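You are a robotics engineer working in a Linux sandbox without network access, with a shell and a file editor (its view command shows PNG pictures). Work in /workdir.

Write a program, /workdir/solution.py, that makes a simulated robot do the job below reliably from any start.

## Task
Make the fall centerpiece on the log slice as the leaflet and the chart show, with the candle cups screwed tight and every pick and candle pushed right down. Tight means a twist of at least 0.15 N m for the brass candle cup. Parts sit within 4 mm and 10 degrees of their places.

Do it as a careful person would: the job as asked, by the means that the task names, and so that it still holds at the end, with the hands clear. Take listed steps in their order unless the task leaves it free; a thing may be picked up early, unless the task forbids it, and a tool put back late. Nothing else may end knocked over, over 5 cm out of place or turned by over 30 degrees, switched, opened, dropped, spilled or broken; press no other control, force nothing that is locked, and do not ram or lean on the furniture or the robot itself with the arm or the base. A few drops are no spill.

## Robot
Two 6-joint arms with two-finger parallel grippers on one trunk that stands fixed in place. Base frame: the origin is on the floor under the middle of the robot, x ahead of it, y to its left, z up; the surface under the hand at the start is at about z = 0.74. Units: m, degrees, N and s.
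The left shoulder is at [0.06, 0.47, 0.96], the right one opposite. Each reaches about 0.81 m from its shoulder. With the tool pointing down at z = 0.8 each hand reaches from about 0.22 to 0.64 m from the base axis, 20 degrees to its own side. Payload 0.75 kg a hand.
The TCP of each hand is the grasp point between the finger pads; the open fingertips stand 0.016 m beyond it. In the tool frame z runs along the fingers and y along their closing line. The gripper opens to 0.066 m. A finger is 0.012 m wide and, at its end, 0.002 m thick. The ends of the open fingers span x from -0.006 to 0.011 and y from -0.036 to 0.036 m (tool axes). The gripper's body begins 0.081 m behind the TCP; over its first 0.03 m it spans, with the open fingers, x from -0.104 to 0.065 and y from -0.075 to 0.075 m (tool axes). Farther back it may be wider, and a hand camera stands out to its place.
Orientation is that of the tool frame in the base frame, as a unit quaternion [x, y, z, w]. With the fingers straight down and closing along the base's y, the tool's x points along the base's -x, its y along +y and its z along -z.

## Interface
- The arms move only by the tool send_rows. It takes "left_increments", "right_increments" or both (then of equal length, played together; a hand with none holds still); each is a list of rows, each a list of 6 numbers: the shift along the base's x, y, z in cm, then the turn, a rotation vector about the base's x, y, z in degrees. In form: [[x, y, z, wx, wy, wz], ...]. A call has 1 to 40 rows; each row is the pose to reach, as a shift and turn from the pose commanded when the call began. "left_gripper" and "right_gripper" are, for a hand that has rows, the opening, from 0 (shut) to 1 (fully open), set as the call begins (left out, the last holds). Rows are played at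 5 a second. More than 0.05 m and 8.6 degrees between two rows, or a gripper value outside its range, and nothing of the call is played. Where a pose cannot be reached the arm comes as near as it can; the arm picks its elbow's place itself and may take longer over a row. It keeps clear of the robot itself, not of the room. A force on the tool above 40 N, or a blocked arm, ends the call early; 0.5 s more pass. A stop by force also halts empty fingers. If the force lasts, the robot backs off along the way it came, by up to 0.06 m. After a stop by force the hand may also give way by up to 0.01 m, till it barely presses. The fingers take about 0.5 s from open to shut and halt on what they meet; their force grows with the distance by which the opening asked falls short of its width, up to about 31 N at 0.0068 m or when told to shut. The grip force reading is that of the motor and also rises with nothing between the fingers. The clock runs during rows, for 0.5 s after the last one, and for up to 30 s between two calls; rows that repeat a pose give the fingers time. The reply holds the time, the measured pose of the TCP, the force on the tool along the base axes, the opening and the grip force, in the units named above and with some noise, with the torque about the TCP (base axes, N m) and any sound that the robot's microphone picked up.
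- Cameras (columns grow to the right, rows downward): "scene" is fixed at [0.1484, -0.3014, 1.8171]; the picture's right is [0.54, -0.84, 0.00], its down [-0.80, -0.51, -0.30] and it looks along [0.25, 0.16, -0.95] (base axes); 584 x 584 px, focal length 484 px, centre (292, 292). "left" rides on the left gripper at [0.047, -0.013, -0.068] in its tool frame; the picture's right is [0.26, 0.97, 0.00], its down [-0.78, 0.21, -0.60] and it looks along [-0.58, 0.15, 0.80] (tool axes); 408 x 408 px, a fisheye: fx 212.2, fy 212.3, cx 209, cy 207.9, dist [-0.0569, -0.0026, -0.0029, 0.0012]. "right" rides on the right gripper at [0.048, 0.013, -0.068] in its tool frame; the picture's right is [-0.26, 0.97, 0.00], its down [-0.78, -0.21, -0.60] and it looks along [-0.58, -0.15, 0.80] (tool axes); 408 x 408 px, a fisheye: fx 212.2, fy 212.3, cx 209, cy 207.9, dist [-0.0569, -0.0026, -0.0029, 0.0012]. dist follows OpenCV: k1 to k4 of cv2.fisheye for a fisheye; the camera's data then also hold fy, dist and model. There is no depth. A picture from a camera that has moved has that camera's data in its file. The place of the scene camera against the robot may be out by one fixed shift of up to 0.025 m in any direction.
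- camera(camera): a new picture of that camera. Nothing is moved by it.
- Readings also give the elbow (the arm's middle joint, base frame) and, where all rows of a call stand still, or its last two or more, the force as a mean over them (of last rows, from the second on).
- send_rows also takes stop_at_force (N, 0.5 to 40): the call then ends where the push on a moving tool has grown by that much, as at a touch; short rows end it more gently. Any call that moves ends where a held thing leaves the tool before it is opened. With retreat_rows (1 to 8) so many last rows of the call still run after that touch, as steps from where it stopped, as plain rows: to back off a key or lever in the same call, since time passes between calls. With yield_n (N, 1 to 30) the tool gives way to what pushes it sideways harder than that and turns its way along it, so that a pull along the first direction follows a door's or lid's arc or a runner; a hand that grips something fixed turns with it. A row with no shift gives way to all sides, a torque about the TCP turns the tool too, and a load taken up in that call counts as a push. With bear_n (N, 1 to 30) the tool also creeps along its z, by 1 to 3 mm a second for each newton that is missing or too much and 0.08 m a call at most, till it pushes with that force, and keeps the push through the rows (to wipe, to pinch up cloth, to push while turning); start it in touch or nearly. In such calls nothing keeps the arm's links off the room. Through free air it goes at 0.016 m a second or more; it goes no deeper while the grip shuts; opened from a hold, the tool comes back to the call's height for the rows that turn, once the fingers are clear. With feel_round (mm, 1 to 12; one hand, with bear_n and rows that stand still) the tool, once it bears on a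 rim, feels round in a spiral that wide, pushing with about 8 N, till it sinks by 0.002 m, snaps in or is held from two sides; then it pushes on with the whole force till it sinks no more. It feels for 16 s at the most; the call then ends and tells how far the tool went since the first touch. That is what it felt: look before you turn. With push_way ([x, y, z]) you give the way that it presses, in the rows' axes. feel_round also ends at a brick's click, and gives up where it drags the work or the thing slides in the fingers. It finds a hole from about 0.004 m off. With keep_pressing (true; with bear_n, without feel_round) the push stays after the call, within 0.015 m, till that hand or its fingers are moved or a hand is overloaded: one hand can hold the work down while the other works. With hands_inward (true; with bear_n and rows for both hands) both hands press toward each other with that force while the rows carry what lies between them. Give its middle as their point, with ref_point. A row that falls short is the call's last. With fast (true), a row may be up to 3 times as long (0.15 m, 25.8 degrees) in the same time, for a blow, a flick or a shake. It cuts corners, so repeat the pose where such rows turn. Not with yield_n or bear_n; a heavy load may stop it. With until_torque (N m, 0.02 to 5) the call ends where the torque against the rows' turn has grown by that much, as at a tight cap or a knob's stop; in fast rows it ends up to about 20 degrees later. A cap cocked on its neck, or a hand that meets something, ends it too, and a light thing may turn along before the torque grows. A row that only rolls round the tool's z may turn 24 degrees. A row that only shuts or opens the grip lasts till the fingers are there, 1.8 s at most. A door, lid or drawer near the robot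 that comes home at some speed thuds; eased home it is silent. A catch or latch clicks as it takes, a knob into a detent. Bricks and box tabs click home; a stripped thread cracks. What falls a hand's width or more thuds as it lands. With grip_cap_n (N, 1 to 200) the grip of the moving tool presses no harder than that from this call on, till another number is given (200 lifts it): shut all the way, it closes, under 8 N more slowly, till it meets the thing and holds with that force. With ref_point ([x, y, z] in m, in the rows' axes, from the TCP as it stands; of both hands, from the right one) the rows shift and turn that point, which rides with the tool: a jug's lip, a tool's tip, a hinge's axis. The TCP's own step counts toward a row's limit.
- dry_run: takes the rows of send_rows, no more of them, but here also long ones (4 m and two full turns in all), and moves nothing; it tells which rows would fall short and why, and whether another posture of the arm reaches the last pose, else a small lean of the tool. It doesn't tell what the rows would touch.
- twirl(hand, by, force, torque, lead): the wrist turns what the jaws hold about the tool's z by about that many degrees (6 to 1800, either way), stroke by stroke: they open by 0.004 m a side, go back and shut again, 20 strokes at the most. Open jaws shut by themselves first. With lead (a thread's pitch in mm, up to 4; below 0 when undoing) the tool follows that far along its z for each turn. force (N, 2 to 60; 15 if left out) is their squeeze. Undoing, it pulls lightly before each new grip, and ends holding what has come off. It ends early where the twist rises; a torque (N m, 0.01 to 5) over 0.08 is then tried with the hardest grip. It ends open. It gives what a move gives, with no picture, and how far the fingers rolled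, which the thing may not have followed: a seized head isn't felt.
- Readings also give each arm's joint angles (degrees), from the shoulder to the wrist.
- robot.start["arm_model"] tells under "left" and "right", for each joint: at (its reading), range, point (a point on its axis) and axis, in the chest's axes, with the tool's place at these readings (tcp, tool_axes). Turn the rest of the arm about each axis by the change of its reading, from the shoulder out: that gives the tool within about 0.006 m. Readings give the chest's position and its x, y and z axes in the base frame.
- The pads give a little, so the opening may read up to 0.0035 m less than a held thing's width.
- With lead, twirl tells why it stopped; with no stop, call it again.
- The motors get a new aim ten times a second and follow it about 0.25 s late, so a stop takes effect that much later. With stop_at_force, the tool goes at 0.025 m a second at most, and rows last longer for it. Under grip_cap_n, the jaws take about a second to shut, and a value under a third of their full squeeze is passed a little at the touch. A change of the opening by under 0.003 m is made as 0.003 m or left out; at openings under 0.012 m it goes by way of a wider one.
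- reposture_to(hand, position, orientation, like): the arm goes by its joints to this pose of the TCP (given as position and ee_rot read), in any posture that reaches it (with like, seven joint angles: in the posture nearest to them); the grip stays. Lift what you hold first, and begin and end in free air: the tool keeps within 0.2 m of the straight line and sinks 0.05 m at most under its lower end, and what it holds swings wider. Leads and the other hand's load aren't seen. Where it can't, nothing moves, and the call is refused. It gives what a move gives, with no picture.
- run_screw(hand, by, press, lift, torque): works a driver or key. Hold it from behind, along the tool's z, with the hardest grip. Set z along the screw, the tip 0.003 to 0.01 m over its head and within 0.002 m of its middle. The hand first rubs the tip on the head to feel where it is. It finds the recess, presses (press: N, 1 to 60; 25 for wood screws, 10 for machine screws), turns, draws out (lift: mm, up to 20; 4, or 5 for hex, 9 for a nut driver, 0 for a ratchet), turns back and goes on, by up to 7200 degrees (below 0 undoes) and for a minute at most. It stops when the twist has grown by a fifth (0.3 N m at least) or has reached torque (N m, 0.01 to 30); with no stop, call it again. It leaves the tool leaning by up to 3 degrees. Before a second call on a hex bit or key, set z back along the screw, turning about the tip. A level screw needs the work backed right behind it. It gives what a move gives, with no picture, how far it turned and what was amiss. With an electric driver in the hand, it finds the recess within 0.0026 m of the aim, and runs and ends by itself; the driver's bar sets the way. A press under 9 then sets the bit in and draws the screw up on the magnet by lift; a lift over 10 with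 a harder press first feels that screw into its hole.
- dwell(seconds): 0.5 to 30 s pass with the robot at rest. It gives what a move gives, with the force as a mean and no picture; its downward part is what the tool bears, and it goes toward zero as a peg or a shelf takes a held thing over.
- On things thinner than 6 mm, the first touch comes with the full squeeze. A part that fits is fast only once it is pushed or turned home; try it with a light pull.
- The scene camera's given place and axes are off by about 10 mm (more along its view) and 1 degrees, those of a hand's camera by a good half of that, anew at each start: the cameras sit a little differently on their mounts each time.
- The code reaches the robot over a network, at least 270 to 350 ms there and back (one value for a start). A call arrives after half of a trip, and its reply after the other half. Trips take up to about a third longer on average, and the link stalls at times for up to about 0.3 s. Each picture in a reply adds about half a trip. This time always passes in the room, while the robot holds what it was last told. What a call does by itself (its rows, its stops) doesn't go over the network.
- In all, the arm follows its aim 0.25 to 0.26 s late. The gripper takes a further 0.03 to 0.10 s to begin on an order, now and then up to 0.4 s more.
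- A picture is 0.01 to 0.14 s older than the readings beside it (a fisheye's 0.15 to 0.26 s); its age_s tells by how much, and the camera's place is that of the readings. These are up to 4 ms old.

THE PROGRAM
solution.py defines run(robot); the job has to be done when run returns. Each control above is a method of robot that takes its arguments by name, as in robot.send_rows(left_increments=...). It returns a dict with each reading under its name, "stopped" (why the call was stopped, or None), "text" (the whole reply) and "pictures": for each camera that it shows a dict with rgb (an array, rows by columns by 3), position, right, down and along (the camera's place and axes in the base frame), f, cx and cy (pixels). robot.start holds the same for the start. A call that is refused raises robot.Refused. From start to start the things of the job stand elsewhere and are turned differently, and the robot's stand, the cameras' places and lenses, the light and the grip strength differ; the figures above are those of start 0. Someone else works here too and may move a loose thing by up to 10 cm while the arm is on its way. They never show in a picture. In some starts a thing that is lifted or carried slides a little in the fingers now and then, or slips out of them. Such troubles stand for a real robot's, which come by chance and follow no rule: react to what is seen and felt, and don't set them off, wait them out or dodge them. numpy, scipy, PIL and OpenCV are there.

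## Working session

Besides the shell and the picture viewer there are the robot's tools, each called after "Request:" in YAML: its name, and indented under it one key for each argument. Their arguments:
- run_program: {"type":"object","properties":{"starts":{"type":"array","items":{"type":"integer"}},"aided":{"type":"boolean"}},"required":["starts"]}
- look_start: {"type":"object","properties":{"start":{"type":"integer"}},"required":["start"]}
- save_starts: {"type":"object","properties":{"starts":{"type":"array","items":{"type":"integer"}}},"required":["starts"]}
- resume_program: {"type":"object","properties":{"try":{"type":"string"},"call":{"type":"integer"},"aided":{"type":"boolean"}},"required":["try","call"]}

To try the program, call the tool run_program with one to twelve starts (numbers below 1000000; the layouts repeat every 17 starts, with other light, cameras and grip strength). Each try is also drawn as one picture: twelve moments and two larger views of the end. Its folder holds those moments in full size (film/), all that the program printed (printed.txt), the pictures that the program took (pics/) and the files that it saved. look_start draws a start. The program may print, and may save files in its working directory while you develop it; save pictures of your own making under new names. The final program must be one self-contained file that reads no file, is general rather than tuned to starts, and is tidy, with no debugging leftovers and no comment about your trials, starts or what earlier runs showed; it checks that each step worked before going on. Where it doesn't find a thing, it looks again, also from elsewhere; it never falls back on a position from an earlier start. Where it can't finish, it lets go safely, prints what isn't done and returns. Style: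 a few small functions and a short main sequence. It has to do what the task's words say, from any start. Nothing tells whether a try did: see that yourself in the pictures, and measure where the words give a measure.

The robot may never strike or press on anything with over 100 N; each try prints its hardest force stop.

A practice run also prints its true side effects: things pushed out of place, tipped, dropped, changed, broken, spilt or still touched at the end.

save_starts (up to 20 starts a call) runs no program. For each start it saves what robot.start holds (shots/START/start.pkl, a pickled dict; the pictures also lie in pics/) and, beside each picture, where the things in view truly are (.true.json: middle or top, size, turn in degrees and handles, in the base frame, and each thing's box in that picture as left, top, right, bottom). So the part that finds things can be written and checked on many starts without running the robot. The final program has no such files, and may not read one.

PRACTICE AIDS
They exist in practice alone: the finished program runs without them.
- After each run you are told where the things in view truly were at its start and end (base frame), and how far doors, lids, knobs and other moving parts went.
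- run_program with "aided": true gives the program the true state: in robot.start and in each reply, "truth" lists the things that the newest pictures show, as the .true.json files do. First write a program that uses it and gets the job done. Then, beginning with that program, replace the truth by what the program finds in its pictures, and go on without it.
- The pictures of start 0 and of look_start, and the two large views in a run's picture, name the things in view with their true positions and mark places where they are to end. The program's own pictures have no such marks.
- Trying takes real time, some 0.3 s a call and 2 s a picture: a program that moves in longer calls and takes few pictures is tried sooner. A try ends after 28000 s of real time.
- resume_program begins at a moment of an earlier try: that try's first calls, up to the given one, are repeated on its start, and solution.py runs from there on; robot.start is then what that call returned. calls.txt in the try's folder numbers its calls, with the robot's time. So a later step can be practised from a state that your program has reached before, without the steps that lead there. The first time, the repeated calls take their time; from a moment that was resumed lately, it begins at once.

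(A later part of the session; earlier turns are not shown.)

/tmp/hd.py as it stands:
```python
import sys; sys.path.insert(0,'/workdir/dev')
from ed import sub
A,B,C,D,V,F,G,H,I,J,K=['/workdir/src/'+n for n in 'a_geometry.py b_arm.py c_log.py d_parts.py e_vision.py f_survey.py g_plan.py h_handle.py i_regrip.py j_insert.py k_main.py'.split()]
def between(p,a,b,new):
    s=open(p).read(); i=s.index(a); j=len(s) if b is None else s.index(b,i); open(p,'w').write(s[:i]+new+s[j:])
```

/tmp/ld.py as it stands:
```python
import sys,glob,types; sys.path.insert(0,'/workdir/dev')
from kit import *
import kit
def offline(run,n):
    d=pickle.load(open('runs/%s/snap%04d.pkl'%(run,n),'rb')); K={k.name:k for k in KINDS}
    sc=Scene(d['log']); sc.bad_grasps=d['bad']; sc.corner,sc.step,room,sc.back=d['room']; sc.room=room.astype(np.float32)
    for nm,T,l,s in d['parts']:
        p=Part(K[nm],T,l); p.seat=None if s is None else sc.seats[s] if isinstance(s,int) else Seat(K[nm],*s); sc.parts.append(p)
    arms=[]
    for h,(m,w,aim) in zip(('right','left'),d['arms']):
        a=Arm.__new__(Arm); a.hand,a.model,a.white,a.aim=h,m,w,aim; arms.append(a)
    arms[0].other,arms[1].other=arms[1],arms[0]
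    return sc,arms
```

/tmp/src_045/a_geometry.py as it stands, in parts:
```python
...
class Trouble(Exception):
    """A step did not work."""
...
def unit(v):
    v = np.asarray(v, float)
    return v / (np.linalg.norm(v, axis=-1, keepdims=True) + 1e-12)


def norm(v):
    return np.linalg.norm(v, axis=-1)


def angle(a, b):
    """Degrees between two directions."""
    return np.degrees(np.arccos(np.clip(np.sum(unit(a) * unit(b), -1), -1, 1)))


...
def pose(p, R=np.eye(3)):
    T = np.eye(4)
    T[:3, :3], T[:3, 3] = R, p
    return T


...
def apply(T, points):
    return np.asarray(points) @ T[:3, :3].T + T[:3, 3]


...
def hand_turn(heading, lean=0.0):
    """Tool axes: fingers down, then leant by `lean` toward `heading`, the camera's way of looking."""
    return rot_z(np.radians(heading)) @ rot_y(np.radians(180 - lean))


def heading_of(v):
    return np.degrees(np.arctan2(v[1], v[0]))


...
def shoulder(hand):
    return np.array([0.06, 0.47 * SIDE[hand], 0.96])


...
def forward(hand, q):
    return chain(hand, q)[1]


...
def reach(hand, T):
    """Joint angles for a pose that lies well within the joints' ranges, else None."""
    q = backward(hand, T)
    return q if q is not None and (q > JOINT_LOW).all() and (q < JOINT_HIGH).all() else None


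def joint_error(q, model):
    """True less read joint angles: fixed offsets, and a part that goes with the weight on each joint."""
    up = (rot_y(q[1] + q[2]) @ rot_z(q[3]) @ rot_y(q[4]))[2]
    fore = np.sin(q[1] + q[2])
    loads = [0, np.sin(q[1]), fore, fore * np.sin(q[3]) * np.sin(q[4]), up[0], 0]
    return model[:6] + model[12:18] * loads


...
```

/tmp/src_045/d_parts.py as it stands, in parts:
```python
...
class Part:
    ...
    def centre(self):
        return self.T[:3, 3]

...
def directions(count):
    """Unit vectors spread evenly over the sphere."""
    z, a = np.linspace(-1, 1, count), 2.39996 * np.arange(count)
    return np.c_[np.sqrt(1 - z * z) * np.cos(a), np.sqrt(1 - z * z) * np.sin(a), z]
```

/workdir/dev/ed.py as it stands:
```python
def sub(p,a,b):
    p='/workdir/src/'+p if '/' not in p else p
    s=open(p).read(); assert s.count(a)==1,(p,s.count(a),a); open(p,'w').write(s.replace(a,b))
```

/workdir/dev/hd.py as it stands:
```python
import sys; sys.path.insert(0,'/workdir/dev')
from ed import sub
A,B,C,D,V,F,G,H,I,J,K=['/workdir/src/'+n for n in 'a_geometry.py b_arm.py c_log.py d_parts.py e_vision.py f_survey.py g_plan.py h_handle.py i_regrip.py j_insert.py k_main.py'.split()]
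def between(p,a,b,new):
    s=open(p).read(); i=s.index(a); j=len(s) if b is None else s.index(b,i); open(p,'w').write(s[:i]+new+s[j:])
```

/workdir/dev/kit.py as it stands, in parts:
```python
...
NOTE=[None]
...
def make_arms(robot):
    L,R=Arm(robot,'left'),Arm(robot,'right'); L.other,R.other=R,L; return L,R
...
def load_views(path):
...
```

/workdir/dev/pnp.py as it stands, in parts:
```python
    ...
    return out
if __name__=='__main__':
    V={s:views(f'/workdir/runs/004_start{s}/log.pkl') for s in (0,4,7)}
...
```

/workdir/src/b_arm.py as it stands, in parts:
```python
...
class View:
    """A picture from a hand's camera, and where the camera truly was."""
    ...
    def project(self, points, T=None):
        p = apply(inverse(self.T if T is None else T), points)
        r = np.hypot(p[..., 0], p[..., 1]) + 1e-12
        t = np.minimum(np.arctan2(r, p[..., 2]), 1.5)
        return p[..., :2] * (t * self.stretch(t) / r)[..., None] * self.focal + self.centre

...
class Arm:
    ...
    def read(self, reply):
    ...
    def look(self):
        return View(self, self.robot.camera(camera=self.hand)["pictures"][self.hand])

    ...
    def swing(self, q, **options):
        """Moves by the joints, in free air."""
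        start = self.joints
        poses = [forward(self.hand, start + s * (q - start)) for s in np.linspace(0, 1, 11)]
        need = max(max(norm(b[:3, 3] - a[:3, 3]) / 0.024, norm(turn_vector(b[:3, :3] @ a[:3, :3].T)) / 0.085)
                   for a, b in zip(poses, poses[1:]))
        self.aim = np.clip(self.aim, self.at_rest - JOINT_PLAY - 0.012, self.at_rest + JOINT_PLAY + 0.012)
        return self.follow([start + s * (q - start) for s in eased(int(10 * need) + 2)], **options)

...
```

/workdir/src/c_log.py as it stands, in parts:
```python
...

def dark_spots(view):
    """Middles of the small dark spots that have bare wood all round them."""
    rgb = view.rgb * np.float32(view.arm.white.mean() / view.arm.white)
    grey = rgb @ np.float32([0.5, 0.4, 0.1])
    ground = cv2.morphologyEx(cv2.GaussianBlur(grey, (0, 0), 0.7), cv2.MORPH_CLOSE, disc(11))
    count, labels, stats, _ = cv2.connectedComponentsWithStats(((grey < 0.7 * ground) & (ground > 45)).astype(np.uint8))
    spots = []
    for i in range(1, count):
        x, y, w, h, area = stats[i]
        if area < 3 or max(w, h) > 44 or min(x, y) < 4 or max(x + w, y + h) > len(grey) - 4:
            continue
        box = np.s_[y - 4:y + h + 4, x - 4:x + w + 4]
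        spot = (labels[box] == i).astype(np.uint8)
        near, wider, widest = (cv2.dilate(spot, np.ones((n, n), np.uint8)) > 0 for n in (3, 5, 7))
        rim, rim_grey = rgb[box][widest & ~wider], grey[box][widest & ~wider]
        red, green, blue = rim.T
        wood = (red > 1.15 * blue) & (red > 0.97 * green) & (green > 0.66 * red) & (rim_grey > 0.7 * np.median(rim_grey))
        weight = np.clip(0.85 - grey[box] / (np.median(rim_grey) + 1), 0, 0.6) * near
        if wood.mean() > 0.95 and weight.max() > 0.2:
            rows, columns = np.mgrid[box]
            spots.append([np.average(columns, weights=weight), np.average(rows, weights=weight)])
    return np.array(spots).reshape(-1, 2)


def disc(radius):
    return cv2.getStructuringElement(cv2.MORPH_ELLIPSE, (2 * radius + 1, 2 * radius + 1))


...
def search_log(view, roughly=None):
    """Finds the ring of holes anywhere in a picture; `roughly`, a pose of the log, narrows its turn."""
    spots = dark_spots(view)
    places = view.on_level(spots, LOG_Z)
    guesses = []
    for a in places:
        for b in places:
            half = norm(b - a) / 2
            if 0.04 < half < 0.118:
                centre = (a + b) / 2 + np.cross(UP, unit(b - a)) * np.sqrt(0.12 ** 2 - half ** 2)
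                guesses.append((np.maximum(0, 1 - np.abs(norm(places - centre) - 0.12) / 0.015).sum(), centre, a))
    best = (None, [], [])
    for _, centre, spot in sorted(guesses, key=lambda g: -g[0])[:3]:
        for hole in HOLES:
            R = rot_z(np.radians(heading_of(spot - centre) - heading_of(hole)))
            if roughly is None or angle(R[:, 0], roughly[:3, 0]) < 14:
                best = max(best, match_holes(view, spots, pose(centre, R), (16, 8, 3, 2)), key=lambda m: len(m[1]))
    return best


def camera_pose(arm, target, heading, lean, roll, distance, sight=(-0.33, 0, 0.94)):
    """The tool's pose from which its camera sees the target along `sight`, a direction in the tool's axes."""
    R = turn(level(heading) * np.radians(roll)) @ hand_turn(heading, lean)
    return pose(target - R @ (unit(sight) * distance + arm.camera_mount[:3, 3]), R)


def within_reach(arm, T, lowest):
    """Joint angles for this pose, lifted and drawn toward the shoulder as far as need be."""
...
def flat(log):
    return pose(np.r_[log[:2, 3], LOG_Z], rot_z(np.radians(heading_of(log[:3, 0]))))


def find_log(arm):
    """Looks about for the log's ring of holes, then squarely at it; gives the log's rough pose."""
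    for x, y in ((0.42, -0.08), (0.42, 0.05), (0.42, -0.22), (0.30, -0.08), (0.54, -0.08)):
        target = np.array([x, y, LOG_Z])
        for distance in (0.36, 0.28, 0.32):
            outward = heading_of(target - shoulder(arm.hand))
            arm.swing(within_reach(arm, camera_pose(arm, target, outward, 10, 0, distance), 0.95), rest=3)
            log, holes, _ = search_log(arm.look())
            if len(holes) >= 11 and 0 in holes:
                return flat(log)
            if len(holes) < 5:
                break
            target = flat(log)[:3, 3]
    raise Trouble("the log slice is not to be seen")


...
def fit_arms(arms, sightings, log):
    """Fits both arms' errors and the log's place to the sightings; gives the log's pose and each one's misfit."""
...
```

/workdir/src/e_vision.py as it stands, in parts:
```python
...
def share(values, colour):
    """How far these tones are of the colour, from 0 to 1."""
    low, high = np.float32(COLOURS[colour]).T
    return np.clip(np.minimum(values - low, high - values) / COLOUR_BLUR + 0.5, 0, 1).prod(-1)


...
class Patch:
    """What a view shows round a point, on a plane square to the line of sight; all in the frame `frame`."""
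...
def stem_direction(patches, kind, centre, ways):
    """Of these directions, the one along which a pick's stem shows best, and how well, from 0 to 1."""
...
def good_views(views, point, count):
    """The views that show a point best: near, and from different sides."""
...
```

View /tmp/m.png

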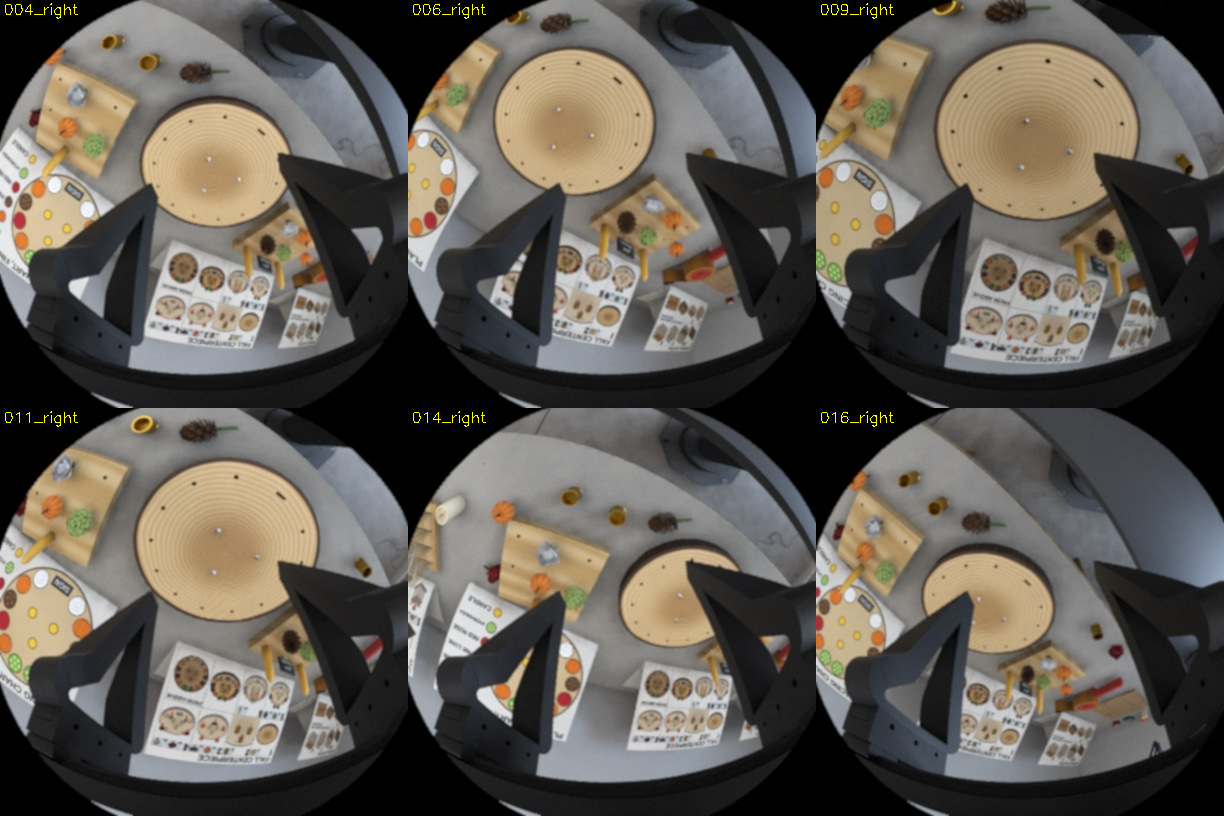

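```bash
cd /workdir; cat > /tmp/fl.py <<'EOF'
exec(open('/tmp/ld.py').read())
import json,os
def replay(run):
    start,lg=pickle.load(open('runs/%s/log.pkl'%run,'rb'))
    rob=types.SimpleNamespace(start=start)
    L,R=make_arms(rob); arms={'left':L,'right':R}
    out=[]
    for i,(name,k,r) in enumerate(lg):
        if 'left_joint angles' in r: L.read(r); R.read(r)
        if name=='camera':
            f='runs/%s/pics/%03d_%s'%(run,i+1,k['camera'])
            if not os.path.exists(f+'.png'): break
            d=json.load(open(f+'.json')); d['rgb']=cv2.imread(f+'.png')[...,::-1].copy()
            out.append((i+1,View(arms[k['camera']],d)))
        if i>60: break
    return out
if __name__=='__main__':
  for run in sys.argv[1:]:
    for n,v in replay(run)[:8]:
        log,holes,px=search_log(v)
        print(n,len(dark_spots(v)),holes,None if log is None else (flat(log)[:2,3].round(3),round(heading_of(log[:3,0]))))
EOF
python3 /tmp/fl.py 049_start171; cat runs/049_start171/pics/004_right.json
```

```text
{"position": [0.3017, -0.2103, 1.0856], "right": [-0.5369, 0.8422, 0.048], "down": [0.6031, 0.3435, 0.7199], "along": [0.5899, 0.4154, -0.6924], "f": 212.2, "cx": 209.0, "cy": 207.9, "fy": 212.3, "dist": [-0.0569, -0.0026, -0.0029, 0.0012], "model": "fisheye", "age_s": 0.178}
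```

```bash
cd /workdir; head -20 runs/049_start171/calls.txt; python3 - <<'EOF'
import pickle
s,lg=pickle.load(open('/workdir/runs/049_start171/log.pkl','rb'))
print([c[0] for c in lg])
EOF
```

```text
1 3.7 s send_rows
2 7.3 s send_rows
3 7.7 s camera
4 11.2 s send_rows
5 11.5 s camera
6 14.9 s send_rows
7 15.2 s camera
8 18.1 s send_rows
9 18.4 s camera
10 22.6 s send_rows
11 22.9 s camera
12 26.1 s send_rows
13 26.4 s camera
14 31.5 s send_rows
['send_rows', 'send_rows', 'camera', 'send_rows', 'camera', 'send_rows', 'camera', 'send_rows', 'camera', 'send_rows', 'camera', 'send_rows', 'camera', 'send_rows']
```

```bash
cd /workdir; cat > /tmp/fl.py <<'EOF'
exec(open('/tmp/ld.py').read())
import json,os
def replay(run,most=8):
    start,lg=pickle.load(open('runs/%s/log.pkl'%run,'rb'))
    rob=types.SimpleNamespace(start=start)
    L,R=make_arms(rob); arms={'left':L,'right':R}
    out=[]
    fs=sorted(glob.glob('runs/%s/pics/*.png'%run),key=lambda f:int(os.path.basename(f).split('_')[0]))[3:]
    for i,(name,k,r) in enumerate(lg):
        if 'left_joint angles' in r: L.read(r); R.read(r)
        if name=='camera':
            f=fs[len(out)][:-4]
            d=json.load(open(f+'.json')); d['rgb']=cv2.imread(f+'.png')[...,::-1].copy()
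            out.append((i+1,View(arms[k['camera']],d)))
            if len(out)>=most: break
    return out
if __name__=='__main__':
  for run in sys.argv[1:]:
    for n,v in replay(run):
        log,holes,px=search_log(v)
        print(n,len(dark_spots(v)),holes,None if log is None else (flat(log)[:2,3].round(3),round(heading_of(log[:3,0]))))
EOF
python3 /tmp/fl.py 049_start171
```

```text
3 10 [0 1 2 3] (array([ 0.491, -0.055]), -5)
5 13 [0 1 2 3 4 7 8 9] (array([ 0.477, -0.053]), -4)
7 19 [ 0  1  2  3  4  5  6  7 10 12] (array([ 0.489, -0.053]), -5)
9 17 [ 0  1  2  3  4  5  6  7 10] (array([ 0.49 , -0.051]), -5)
11 3 [1 3 4] (array([ 0.443, -0.286]), -44)
13 6 [ 0  1  4  5 11] (array([1.356, 0.512]), -4)
```

```bash
cd /workdir; cat > /tmp/fl2.py <<'EOF'
exec(open('/tmp/fl.py').read().split("if __name__")[0])
vs=replay('049_start171')
log,holes,px=search_log(vs[2][1])
for n,v in vs[:4]:
    l,h,p=search_log(v)
    rgb = v.rgb * np.float32(v.arm.white.mean() / v.arm.white)
    grey = rgb @ np.float32([0.5, 0.4, 0.1])
    ground = cv2.morphologyEx(cv2.GaussianBlur(grey, (0, 0), 0.7), cv2.MORPH_CLOSE, disc(11))
    r=grey/ground
    P=np.rint(v.project(apply(l,HOLES))).astype(int)
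    print(n,' '.join('%d:%.2f/%d%s'%(i,r[y-3:y+4,x-3:x+4].min(),(r[y-3:y+4,x-3:x+4]<0.7).sum(),'*'*(i in h)) for i,(x,y) in enumerate(P)))
EOF
python3 /tmp/fl2.py; ls runs | tail -40 | tr '\n' ' '; df -h /workdir | tail -1
```

```text
3 0:0.45/19* 1:0.47/8* 2:0.48/7* 3:0.53/5* 4:0.63/2 5:0.72/0 6:0.70/0 7:0.26/28 8:0.64/1 9:0.72/0 10:0.75/0 11:0.72/0 12:0.78/0
5 0:0.36/25* 1:0.37/10* 2:0.43/8* 3:0.53/5* 4:0.59/4* 5:0.66/2 6:0.66/1 7:0.41/9* 8:0.51/6* 9:0.56/4* 10:0.64/2 11:0.68/1 12:0.68/1
7 0:0.26/27* 1:0.20/19* 2:0.20/20* 3:0.26/15* 4:0.37/13* 5:0.48/7* 6:0.53/5* 7:0.35/13* 8:0.74/0 9:0.56/6 10:0.63/4* 11:0.63/2 12:0.60/4*
9 0:0.36/26* 1:0.27/14* 2:0.31/11* 3:0.35/12* 4:0.45/9* 5:0.53/6* 6:0.59/5* 7:0.42/8* 8:0.52/10 9:0.89/0 10:0.59/3* 11:0.63/2 12:0.67/4
041_start122 041_start125 041_start126 041_start127 041_start128 041_start131 041_start133 041_start146 042_start125 042_start128 042_start131 042_start133 042_start134 042_start146 043_start128 044_start134 045_start170 045_start171 045_start172 045_start173 045_start174 045_start175 045_start179 045_start180 045_start181 045_start182 045_start183 045_start186 049_start171 049_start172 049_start173 049_start179 049_start180 049_start182 049_start186 049_start311 049_start331 049_start341 049_start343 049_start351 /dev/vda        252G   21G   62G  25% /
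```

```bash
cd /workdir; cat > /tmp/fl3.py <<'EOF'
exec(open('/tmp/fl.py').read().split("if __name__")[0])
import inspect,re
src=open('/workdir/src/c_log.py').read()
ds=src[src.index('def dark_spots'):src.index('def disc')]
def variant(th,w):
    g={}; exec(ds.replace('0.7 * ground','%g * ground'%th).replace('weight.max() > 0.2','weight.max() > %g'%w),kit.__dict__,g); return g['dark_spots']
for run in sys.argv[1:]:
    vs=[v for n,v in replay(run,48)]
    d=pickle.load(open(sorted(glob.glob('runs/%s/snap*.pkl'%run))[0],'rb')) if glob.glob('runs/%s/snap*.pkl'%run) else None
    out=run
    for th,w in ((0.7,0.2),(0.78,0.12),(0.82,0.08)):
        kit.dark_spots=variant(th,w)
        if d is None:
            out+=' | %s'%[len(search_log(v)[1]) for v in vs]; continue
        log=d['log']; hs=[search_log(v,log) for v in vs[:44]]
        arms=list({v.arm.hand:v.arm for v in vs}.values())
        for a in arms: a.model=Arm.USUAL
        s=[(v,h,p) for v,(l,h,p) in zip(vs,hs) if len(h)>=6]
        lg,mis=fit_arms(arms,s,log)
        q=reach('right',pose([0.42,-0.05,0.8],hand_turn(20,10))); a=[a for a in arms if a.hand=='right'][0]
        tip=forward('right',q+joint_error(q,a.model))[:3,3]-lg[:3,3]
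        for a in arms: a.model=Arm.USUAL
        out+=' | n%d h%d sp%d m%.2f/%.2f %s'%(len(s),sum(len(h) for _,h,_ in s),sum(len(kit.dark_spots(v)) for v in vs[:44]),np.median(mis),np.percentile(mis,85),(1000*tip).round(1))
    print(out,flush=True)
EOF
(python3 /tmp/fl3.py 049_start171 049_start172 049_start179 049_start186 > /tmp/o1 2>&1 & python3 /tmp/fl3.py 049_start311 049_start341 049_start351 > /tmp/o2 2>&1; wait); cat /tmp/o1 /tmp/o2
```

```text
049_start171 | [4, 8, 10, 9, 3, 5] | [7, 13, 11, 11, 4, 5] | [10, 13, 11, 11, 4, 6]
049_start172 | n38 h415 sp699 m0.13/0.16 [78.6 64.  26.2] | n38 h416 sp759 m0.13/0.16 [78.6 64.  26.2] | n38 h415 sp756 m0.13/0.16 [78.6 64.  26.2]
049_start179 | n33 h329 sp555 m0.11/0.13 [-70.6 -29.5  28.1] | n34 h366 sp633 m0.11/0.14 [-70.6 -29.5  28.1] | n34 h370 sp608 m0.12/0.14 [-70.6 -29.5  28.1]
049_start186 | n37 h394 sp690 m0.16/0.21 [-37.9  27.7  28.8] | n36 h391 sp735 m0.16/0.21 [-37.9  27.7  28.8] | n36 h391 sp694 m0.16/0.21 [-37.9  27.7  28.8]
049_start311 | n36 h388 sp706 m0.14/0.19 [ 45.9 -43.1  27.4] | n36 h390 sp731 m0.14/0.19 [ 45.9 -43.1  27.4] | n36 h390 sp721 m0.14/0.19 [ 45.9 -43.1  27.4]
049_start341 | n34 h373 sp639 m0.18/0.22 [-64.5  17.7  26.4] | n34 h380 sp678 m0.18/0.22 [-64.5  17.7  26.4] | n34 h380 sp666 m0.18/0.22 [-64.5  17.7  26.4]
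049_start351 | n39 h417 sp667 m0.15/0.24 [36.8 29.5 30.1] | n39 h424 sp678 m0.15/0.24 [36.8 29.5 30.1] | n39 h425 sp664 m0.15/0.24 [36.8 29.5 30.1]
```

```bash
cd /workdir; cp -r src /tmp/src_046; python3 - <<'EOF'
exec(open('/workdir/dev/hd.py').read())
sub(C,'''def dark_spots(view):
    """Middles of the small dark spots that have bare wood all round them."""''','''def dark_spots(view, darker=0.7):
    """Middles of the small spots that are `darker` than the bare wood all round them."""''')
sub(C,"grey < 0.7 * ground","grey < darker * ground")
sub(C,"weight.max() > 0.2","weight.max() > 0.9 - darker")
sub(C,"    spots = dark_spots(view)\n    places","    spots = dark_spots(view, 0.8)\n    places")
sub(C,'''            outward = heading_of(target - shoulder(arm.hand))
            arm.swing(within_reach(arm, camera_pose(arm, target, outward, 10, 0, distance), 0.95), rest=3)
            log, holes, _ = search_log(arm.look())
            if len(holes) >= 11 and 0 in holes:
                return flat(log)
            if len(holes) < 5:
                break
''','''            outward = heading_of(target - shoulder(arm.hand))
            arm.swing(within_reach(arm, camera_pose(arm, target, outward, 10, 0, distance), 0.95), rest=3)
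            log, holes, _ = search_log(arm.look())
            if len(holes) >= 10 and 0 in holes:
                return flat(log)
            if len(holes) < 5 or norm(log[:2, 3] - target[:2]) > 0.3:
                break
''')
sub(B,'''        """Moves by the joints, in free air."""
        start = self.joints
''','''        """Moves by the joints, in free air."""
        if q is None:
            raise Trouble("a place is out of reach")
        start = self.joints
''')
EOF
python3 /tmp/fl.py 049_start171; cat runs/049_start179/notes.txt | grep -n -i "cone\|TROUBLE" | cut -c1-220 | head -40
```

```text
3 10 [ 0  1  2  3  4  5  6  8  9 11] (array([ 0.491, -0.055]), -5)
5 13 [ 0  1  2  3  4  5  6  7  8  9 10 11 12] (array([ 0.477, -0.053]), -4)
7 19 [ 0  1  2  3  4  5  6  7 10 11 12] (array([ 0.489, -0.053]), -5)
9 17 [ 0  1  2  3  4  5  6  7 10 11 12] (array([ 0.49 , -0.051]), -5)
11 3 [1 2 6 7] (array([ 0.477, -0.302]), 51)
13 6 [0 1 2 3 7] (array([ 0.486, -0.065]), -5)
283:TROUBLE the red rose is not where it was
396:plan pine cone right  [12.   inf 56.3]
438:TROUBLE the pine cone does not go into its place
445:plan pine cone left halt [ inf 70.5 32.2]
464:plan pine cone right  [20.3 73.9]
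477:  DONE pine cone [ 472. -141.  801.] 
479:TROUBLE a pine cone is not to be seen
483:TROUBLE a pine cone is not to be seen
487:TROUBLE a pine cone is not to be seen
492:TROUBLE a pine cone is not to be seen
497:TROUBLE a pine cone is not to be seen
502:TROUBLE a pine cone is not to be seen
506:TROUBLE a pine cone is not to be seen
511:TROUBLE a pine cone is not to be seen
516:TROUBLE a pine cone is not to be seen
521:TROUBLE a pine cone is not to be seen
```

```bash
cd /workdir; sed -n 396,446p runs/049_start179/notes.txt | cut -c1-200; grep -n "^survey" runs/049_start179/notes.txt | head -3 | cut -c1-700; ls runs/049_start179/views* runs/049_start182/views*
```

```text
plan pine cone right  [12.   inf 56.3]
  there: likeness 0.92 change [ 0.1 -0.9  0.1]
  at part p [ 478.2 -246.6  799.9] tilt 0.3 F [-0.3  0.8  1.6] Tq [0.0, 0.05, -0.05] w 0.0599 0.1 
  gripped p [ 477.3 -247.2  798.9] tilt 0.3 F [-0.3  0.1  1.9] Tq [0.03, -0.05, -0.02] w 0.0415 12.2 
  lifted p [ 475.8 -247.8  837.1] tilt 0.9 F [-0.5 -0.2 -1.6] Tq [0.03, 0.0, -0.01] w 0.0415 12.0 
  pre [-0.2  0.5  2.5] [-0.88  -0.005 -0.475]
   slack -0.4 mm
  hold: likeness -0.08 centre [17.4 11.6 -3.9] tip [-21.1 -16.1   8.5] axis [-0.786 -0.564  0.253]
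  cost inf least 0.0
  regrip 0.6050984349994323 2.6716406864579767e-12
  taker off [-1.8 -1.3  0.7] p [ 336.4    5.8 1036.5] tilt 63.9 F [-1.1  1.3 -0.7] Tq [-0.03, 0.0, -0.02] w 0.0176 0.0 
  taker missed p [ 336.1    5.9 1035.6] tilt 63.5 F [-1.6  1.7 -0.7] Tq [-0.02, 0.0, -0.05] w 0.0 15.9 
   slack -0.8 mm
  hold: likeness -0.07 centre [18.5 11.7 -2.4] tip [-20.9 -15.6   7.6] axis [-0.805 -0.557  0.204]
  cost inf least 0.0
  regrip 0.6050984349994323 2.6716406864579767e-12
  taker off [-1.1 -0.4  0.6] p [ 336.8    7.  1036.9] tilt 63.8 F [-0.3  2.3 -0.4] Tq [0.04, 0.03, -0.03] w 0.0184 0.0 
  taker missed p [ 337.     6.5 1037.4] tilt 64.0 F [-0.6  0.7  0.3] Tq [0.02, 0.03, 0.0] w 0.0 14.7 
   slack -2.2 mm
  hold: likeness 0.12 centre [ 8.2  5.  -9. ] tip [-25.9 -21.3  14.3] axis [-0.697 -0.537  0.475]
  cost inf least 0.0
  regrip 0.6050984349994323 2.6716406864579767e-12
  taker off [-1.4 -1.5  0.2] p [ 336.6    7.4 1036. ] tilt 63.8 F [-0.8  2.3  0.4] Tq [-0.04, 0.04, 0.04] w 0.0178 0.0 
  taker missed p [ 337.3    7.3 1035.6] tilt 63.7 F [-1.8  1.4 -0.3] Tq [0.0, 0.0, 0.03] w 0.0 16.7 
   slack -1.5 mm
  hold: likeness 0.07 centre [ 8.9  8.  -6.8] tip [-24.8 -22.   12.4] axis [-0.687 -0.612  0.391]
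  cost inf least 0.0
  regrip 0.6050984349994323 2.6716406864579767e-12
  taker off [-2.8  1.3 -1. ] p [ 337.7   11.1 1041.5] tilt 64.7 F [0.1 0.  0.2] Tq [-0.01, 0.02, -0.02] w 0.0184 0.0 
  taker missed p [ 337.3   11.6 1040.2] tilt 64.5 F [-1.3  0.7  0. ] Tq [-0.01, -0.05, 0.05] w 0.0 14.6 
   slack -0.1 mm
  hold: likeness 0.06 centre [10.1 10.5 -5.9] tip [-22.  -22.6  10.7] axis [-0.655 -0.676  0.339]
  cost inf least 0.0
  regrip 0.6050984349994323 2.6716406864579767e-12
  taker off [-1.5 -0.6  0.6] p [ 335.8    9.1 1040.6] tilt 64.2 F [1.4 0.2 1.1] Tq [-0.01, 0.01, 0.01] w 0.0185 0.1 
  taker missed p [ 334.7    8.8 1040.4] tilt 64.3 F [-0.5  0.   0.7] Tq [-0.01, 0.03, 0.0] w 0.0 14.0 
   slack -0.8 mm
  hold: likeness -0.05 centre [17.5 12.3 -3.2] tip [-21.4 -15.8   6.6] axis [-0.795 -0.573  0.2  ]
  cost inf least 0.0
  regrip 0.6050984349994323 2.6716406864579767e-12
  taker off [-2.2  0.1 -0.7] p [ 336.2    6.4 1035.5] tilt 63.7 F [-1.   1.4  0.8] Tq [0.02, 0.02, -0.03] w 0.0185 0.1 
  taker missed p [ 335.8    6.6 1035.1] tilt 63.6 F [-2.4  1.6  0.4] Tq [0.02, -0.01, 0.02] w 0.0 14.7 
TROUBLE the pine cone does not go into its place
set down False 1.8119321713051815e-05 1.8119321713051815e-05 [ 0.3996 -0.4975  0.7632] [-0.  0. -1.]
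  down p [ 395.1 -498.5  790.3] tilt 0.2 F [-0.9 -0.4  8.4] Tq [-0.02, 0.09, -0.02] w 0.0415 11.9 
  log 3 [  72.8793 -180.3701]
  holes [3] [-0.2  0.4 -0.3]
survey pum*:98(575,-105,792)t0 pum*:97(586,49,792)t0 pum*:94(420,-120,792)t0 pum*:90(434,84,792)t0 red*:85(528,-135,794)t0 can*:83(466,-57,795)t0 can*:80(531,-24,795)t0 can*:73(471,15,795)t0 sig*:67(3
SNAP 1982 t=4409 cpu=136
plan pine cone left halt [ inf 70.5 32.2]
  there: likeness 0.94 change [0.4 2.2 0.5]
4:survey pum:98(550,-319,787)t0 hyd:97(548,-247,797)t0 pum:97(478,270,787)t0 hyd:97(548,270,796)t0 pin:95(477,-245,796)t0 pum:94(439,-403,777)t0 pin:93(551,196,797)t0 can:92(619,198,827)t0 red:91(388,385,752)t83 pum:90(606,424,778)t0 can:88(620,342,827)t0 whi:87(477,-321,790)t0 red:85(622,-451,756)t65 can:84(619,-318,827)t0 can:83(327,-348,763)t0 can:80(350,-223,763)t0 whi:73(479,193,796)t0 can:73(404,215,763)t0 sig:67(625,269,789)t0
286:survey pum*:98(575,-105,792)t0 pum*:97(586,49,792)t0 pum*:94(420,-120,792)t0 pum*:90(434,84,792)t0 red*:85(528,-135,794)t0 can*:83(466,-57,795)t0 can*:80(531,-24,795)t0 can*:73(471,15,795)t0 sig*:67(369,-13,795)t0 hyd:97(548,-247,797)t0 hyd:96(548,270,796)t0 pin:93(551,196,796)t0 can:90(620,198,827)t0 pin:90(478,-245,797)t118 whi:88(477,-321,791)t0 can:88(621,342,827)t0 can:87(619,-318,827)t0 red:84(411,457,753)t80 whi:70(480,192,795)t0
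443:survey pum*:98(575,-105,792)t0 pum*:97(586,49,792)t0 pum*:94(420,-120,792)t0 pum*:90(434,84,792)t0 red*:85(528,-135,794)t0 can*:83(466,-57,795)t0 can*:80(531,-24,795)t0 can*:73(471,15,795)t0 sig*:67(369,-13,795)t0 hyd*:97(603,-58,799)t0 hyd*:96(607,-2,799)t0 whi*:88(383,-78,794)t0 red*:84(543,85,794)t0 whi*:70(392,48,794)t0 pin:92(551,196,795)t0 can:90(619,-319,827)t0 can:88(619,199,827)t0 can:84(620,342,827)t0
runs/049_start179/views0162.pkl
runs/049_start179/views1269.pkl
runs/049_start179/views1982.pkl
runs/049_start179/views2224.pkl
runs/049_start179/views2290.pkl
runs/049_start179/views2356.pkl
runs/049_start179/views2422.pkl
runs/049_start179/views2488.pkl
runs/049_start179/views2554.pkl
runs/049_start179/views2620.pkl
runs/049_start179/views2686.pkl
runs/049_start179/views2752.pkl
runs/049_start182/views0163.pkl
runs/049_start182/views2008.pkl
runs/049_start182/views2261.pkl
runs/049_start182/views2327.pkl
runs/049_start182/views2393.pkl
runs/049_start182/views2459.pkl
runs/049_start182/views2525.pkl
runs/049_start182/views2591.pkl
runs/049_start182/views2657.pkl
runs/049_start182/views2723.pkl
runs/049_start182/views2789.pkl
```

```bash
cd /workdir; cat /tmp/R1 /tmp/R2; ls runs/04[0-9]_*/views*.pkl | wc -l; cat > /tmp/sd.py <<'EOF'
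exec(open('/tmp/ld.py').read())
import os
kit.NOTE[0]=open('/dev/null','w')
def new_sd(patches, kind, centre, ways):
    points = centre + ways[:, None] * (kind.tip[2] - np.array([0.016, 0.011, 0.006]))[:, None]
    found, tried = 0, 1
    for patch in patches:
        green = share(patch.tones, "green")
        closed = cv2.morphologyEx(green.reshape(patch.count, -1), cv2.MORPH_CLOSE, disc(round(0.002 / patch.step)))
        bush = cv2.dilate(cv2.erode(closed, disc(round(0.006 / patch.step))), disc(round(0.009 / patch.step))).ravel()
        free = patch.clear * (bush < 0.3) * (norm(patch.grid - patch.flat(centre)) > (kind.radius + 0.002 if kind is HYDRANGEA else 0))
        free *= 1 - share(patch.tones, kind.colour) * (kind is not HYDRANGEA and kind is not WHITE_ROSE)
        found = found + patch.at(green * free, points).sum(1)
        tried = tried + patch.at(free, points).sum(1)
    score = found / (tried + 0.5 * len(patches))
    return unit(np.maximum(score - 0.7 * score.max(), 0) @ ways + 1e-9 * ways[0]), score.max()
out=[]
W=directions(1500)
for f in sys.argv[2:]:
    run=f.split('/')[1]; n=int(f[-8:-4])
    try: sc,arms=offline(run,n)
    except Exception as e: continue
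    views=load_views(f)
    for p in sc.parts:
        if p.kind.is_pick:
            vs=good_views(views,p.centre,6)
            patches=[Patch(v,p.centre,0.048,count=56) for v in vs]
            w0,s0=stem_direction(patches,p.kind,p.centre,W); w1,s1=new_sd(patches,p.kind,p.centre,W)
            out.append((f,p.kind.name,p.centre.copy(),p.tilt,bool(p.seat),w0,s0,w1,s1))
pickle.dump(out,open(sys.argv[1],'wb'))
EOF
ls runs/04[0-9]_*/views*.pkl > /tmp/allv; awk 'NR%2==0' /tmp/allv > /tmp/v1; awk 'NR%2==1' /tmp/allv > /tmp/v2
time (python3 /tmp/sd.py /tmp/sd1.pkl $(cat /tmp/v1) & python3 /tmp/sd.py /tmp/sd2.pkl $(cat /tmp/v2); wait)
```

```text
036_start119 036_start120 036_start121 040_start122 036_start123 036_start124 040_start125 040_start126 040_start127
040_start128 036_start129 036_start130 040_start131 040_start132 040_start133 040_start134 036_start118 040_start146
217
real	1m8.212s
user	1m56.160s
sys	0m3.140s
```

```bash
cd /workdir; cat > /tmp/sd_e.py <<'EOF'
exec(open('/tmp/ld.py').read())
o=pickle.load(open('/tmp/sd1.pkl','rb'))+pickle.load(open('/tmp/sd2.pkl','rb'))
print(len(o))
import collections
for f,k,c,t,seat,w0,s0,w1,s1 in o:
    t0=angle(w0,-UP) if s0>=0.25 else 0; t1=angle(w1,-UP) if s1>=0.25 else 0
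    high=c[2]>0.772
    if (high and (t0>15 or t1>15)) or (not high and (s1<0.3 or angle(w0,w1)>12)): print(f[5:-4],k,(1000*c).round(),'*'*seat,'old t%d s%.2f new t%d s%.2f'%(angle(w0,-UP),s0,angle(w1,-UP),s1))
for k in ('pumpkin','red rose','white rose','hydrangea','pine cone'):
    lo=[(angle(x[7],-UP),x[8],x[2][2]) for x in o if x[1]==k and x[2][2]<0.772]
    hi=[(angle(x[7],-UP),x[8]) for x in o if x[1]==k and x[2][2]>=0.772]
    if lo: print(k,'lying',len(lo),np.percentile(lo,[0,10,50,90,100],axis=0).T.round(3).tolist())
    print(k,'standing',len(hi),np.percentile([s for t,s in hi if t>30] or [0],[50,90,99,100]).round(2))
EOF
python3 /tmp/sd_e.py | cut -c1-200 | tail -70
```

```text
041_start126/views0374 red rose [ 550. -377.  779.]  old t32 s0.43 new t32 s0.43
041_start126/views0700 red rose [ 550. -377.  779.]  old t30 s0.37 new t30 s0.37
041_start126/views0832 red rose [ 550. -377.  778.]  old t27 s0.45 new t27 s0.45
041_start126/views0964 red rose [ 550. -377.  778.]  old t31 s0.36 new t31 s0.36
041_start126/views1096 red rose [ 550. -377.  778.]  old t32 s0.46 new t32 s0.46
041_start128/views0122 pine cone [ 479. -245.  796.]  old t122 s0.27 new t113 s0.03
041_start128/views1911 pine cone [ 478. -245.  797.]  old t121 s0.34 new t113 s0.02
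041_start128/views2747 pine cone [ 478. -245.  798.]  old t120 s0.33 new t110 s0.01
041_start131/views0736 pine cone [ 483. -248.  796.]  old t116 s0.27 new t112 s0.04
041_start133/views0124 pine cone [ 472. -294.  799.]  old t119 s0.35 new t111 s0.03
041_start133/views0284 pine cone [ 474. -294.  797.]  old t119 s0.32 new t109 s0.02
041_start133/views0454 pine cone [ 473. -294.  798.]  old t118 s0.26 new t0 s0.00
041_start133/views1069 pine cone [ 474. -294.  797.]  old t119 s0.28 new t108 s0.01
041_start133/views1333 pine cone [ 473. -294.  797.]  old t117 s0.27 new t0 s0.00
042_start128/views0609 pine cone [ 478. -245.  797.]  old t121 s0.25 new t111 s0.02
042_start128/views0873 pine cone [ 479. -245.  797.]  old t119 s0.34 new t109 s0.01
042_start128/views1005 pine cone [ 478. -245.  797.]  old t119 s0.29 new t112 s0.03
042_start131/views1225 pine cone [ 482. -248.  798.]  old t119 s0.33 new t108 s0.01
042_start131/views1753 pine cone [ 482. -248.  797.]  old t119 s0.31 new t108 s0.01
042_start133/views0226 pine cone [ 473. -294.  798.]  old t117 s0.28 new t0 s0.00
043_start128/views0107 pine cone [ 479. -245.  797.]  old t120 s0.32 new t108 s0.01
043_start128/views0830 pine cone [ 478. -245.  797.]  old t122 s0.33 new t111 s0.01
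049_start179/views1982 pumpkin [ 575. -106.  792.] * old t130 s0.53 new t0 s0.00
049_start179/views1982 pumpkin [586.  49. 792.] * old t116 s0.47 new t0 s0.00
049_start179/views1982 hydrangea [604. -58. 799.] * old t106 s0.81 new t0 s0.00
049_start179/views1982 hydrangea [608.  -2. 799.] * old t98 s0.79 new t0 s0.00
049_start179/views2290 pumpkin [ 575. -106.  792.] * old t129 s0.53 new t0 s0.00
049_start179/views2290 pumpkin [586.  49. 792.] * old t125 s0.53 new t0 s0.00
049_start179/views2290 hydrangea [604. -58. 799.] * old t103 s0.81 new t0 s0.00
049_start179/views2290 hydrangea [608.  -3. 799.] * old t78 s0.79 new t0 s0.00
049_start179/views2422 pumpkin [ 575. -106.  792.] * old t124 s0.50 new t0 s0.00
049_start179/views2422 pumpkin [586.  49. 792.] * old t130 s0.48 new t0 s0.00
049_start179/views2422 hydrangea [604. -58. 799.] * old t109 s0.81 new t0 s0.00
049_start179/views2422 hydrangea [608.  -2. 799.] * old t95 s0.76 new t0 s0.00
049_start179/views2554 pumpkin [ 576. -107.  792.] * old t125 s0.53 new t0 s0.00
049_start179/views2554 pumpkin [587.  49. 792.] * old t125 s0.55 new t0 s0.00
049_start179/views2554 hydrangea [604. -59. 799.] * old t109 s0.77 new t0 s0.00
049_start179/views2554 hydrangea [608.  -3. 799.] * old t102 s0.80 new t0 s0.00
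049_start179/views2686 pumpkin [ 576. -106.  792.] * old t128 s0.52 new t0 s0.00
049_start179/views2686 pumpkin [586.  49. 792.] * old t109 s0.45 new t0 s0.00
049_start179/views2686 hydrangea [604. -58. 799.] * old t105 s0.81 new t0 s0.00
049_start179/views2686 hydrangea [608.  -2. 799.] * old t99 s0.79 new t0 s0.00
049_start182/views2008 pumpkin [587.  30. 792.] * old t114 s0.59 new t0 s0.00
049_start182/views2008 hydrangea [600. -78. 799.] * old t110 s0.80 new t0 s0.00
049_start182/views2008 pumpkin [ 569. -124.  792.] * old t126 s0.50 new t0 s0.00
049_start182/views2008 hydrangea [607. -22. 799.] * old t74 s0.81 new t0 s0.00
049_start182/views2327 pumpkin [587.  31. 792.] * old t120 s0.57 new t0 s0.00
049_start182/views2327 hydrangea [600. -77. 799.] * old t111 s0.80 new t0 s0.00
049_start182/views2327 pumpkin [ 569. -124.  792.] * old t124 s0.49 new t0 s0.00
049_start182/views2327 hydrangea [606. -22. 799.] * old t69 s0.77 new t0 s0.00
049_start182/views2459 pumpkin [586.  31. 792.] * old t108 s0.54 new t0 s0.00
049_start182/views2459 hydrangea [600. -77. 799.] * old t109 s0.80 new t0 s0.00
049_start182/views2459 pumpkin [ 569. -124.  792.] * old t127 s0.52 new t0 s0.00
049_start182/views2459 hydrangea [606. -21. 799.] * old t100 s0.80 new t0 s0.00
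049_start182/views2591 pumpkin [587.  30. 792.] * old t122 s0.60 new t0 s0.00
049_start182/views2591 hydrangea [600. -78. 799.] * old t108 s0.79 new t0 s0.00
049_start182/views2591 pumpkin [ 569. -124.  792.] * old t130 s0.55 new t0 s0.00
049_start182/views2591 hydrangea [607. -22. 799.] * old t95 s0.80 new t0 s0.00
049_start182/views2723 pumpkin [587.  31. 792.] * old t116 s0.53 new t0 s0.00
049_start182/views2723 hydrangea [600. -77. 799.] * old t102 s0.80 new t0 s0.00
049_start182/views2723 pumpkin [ 569. -123.  792.] * old t127 s0.54 new t0 s0.00
049_start182/views2723 hydrangea [606. -21. 799.] * old t86 s0.80 new t0 s0.00
pumpkin lying 60 [[59.709, 63.083, 98.52, 122.299, 127.14], [0.31, 0.36, 0.639, 0.79, 0.804], [0.755, 0.756, 0.759, 0.765, 0.767]]
pumpkin standing 807 [0.   0.01 0.01 0.01]
red rose lying 313 [[54.273, 65.189, 71.582, 75.36, 77.266], [0.295, 0.627, 0.739, 0.801, 0.815], [0.751, 0.753, 0.755, 0.759, 0.761]]
red rose standing 121 [0.28 0.42 0.45 0.46]
white rose standing 434 [0.01 0.04 0.06 0.07]
hydrangea standing 434 [0.   0.04 0.06 0.06]
pine cone lying 24 [[101.182, 113.167, 123.866, 128.15, 130.997], [0.726, 0.776, 0.792, 0.818, 0.818], [0.758, 0.761, 0.763, 0.765, 0.77]]
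pine cone standing 389 [0.02 0.03 0.06 0.08]
```

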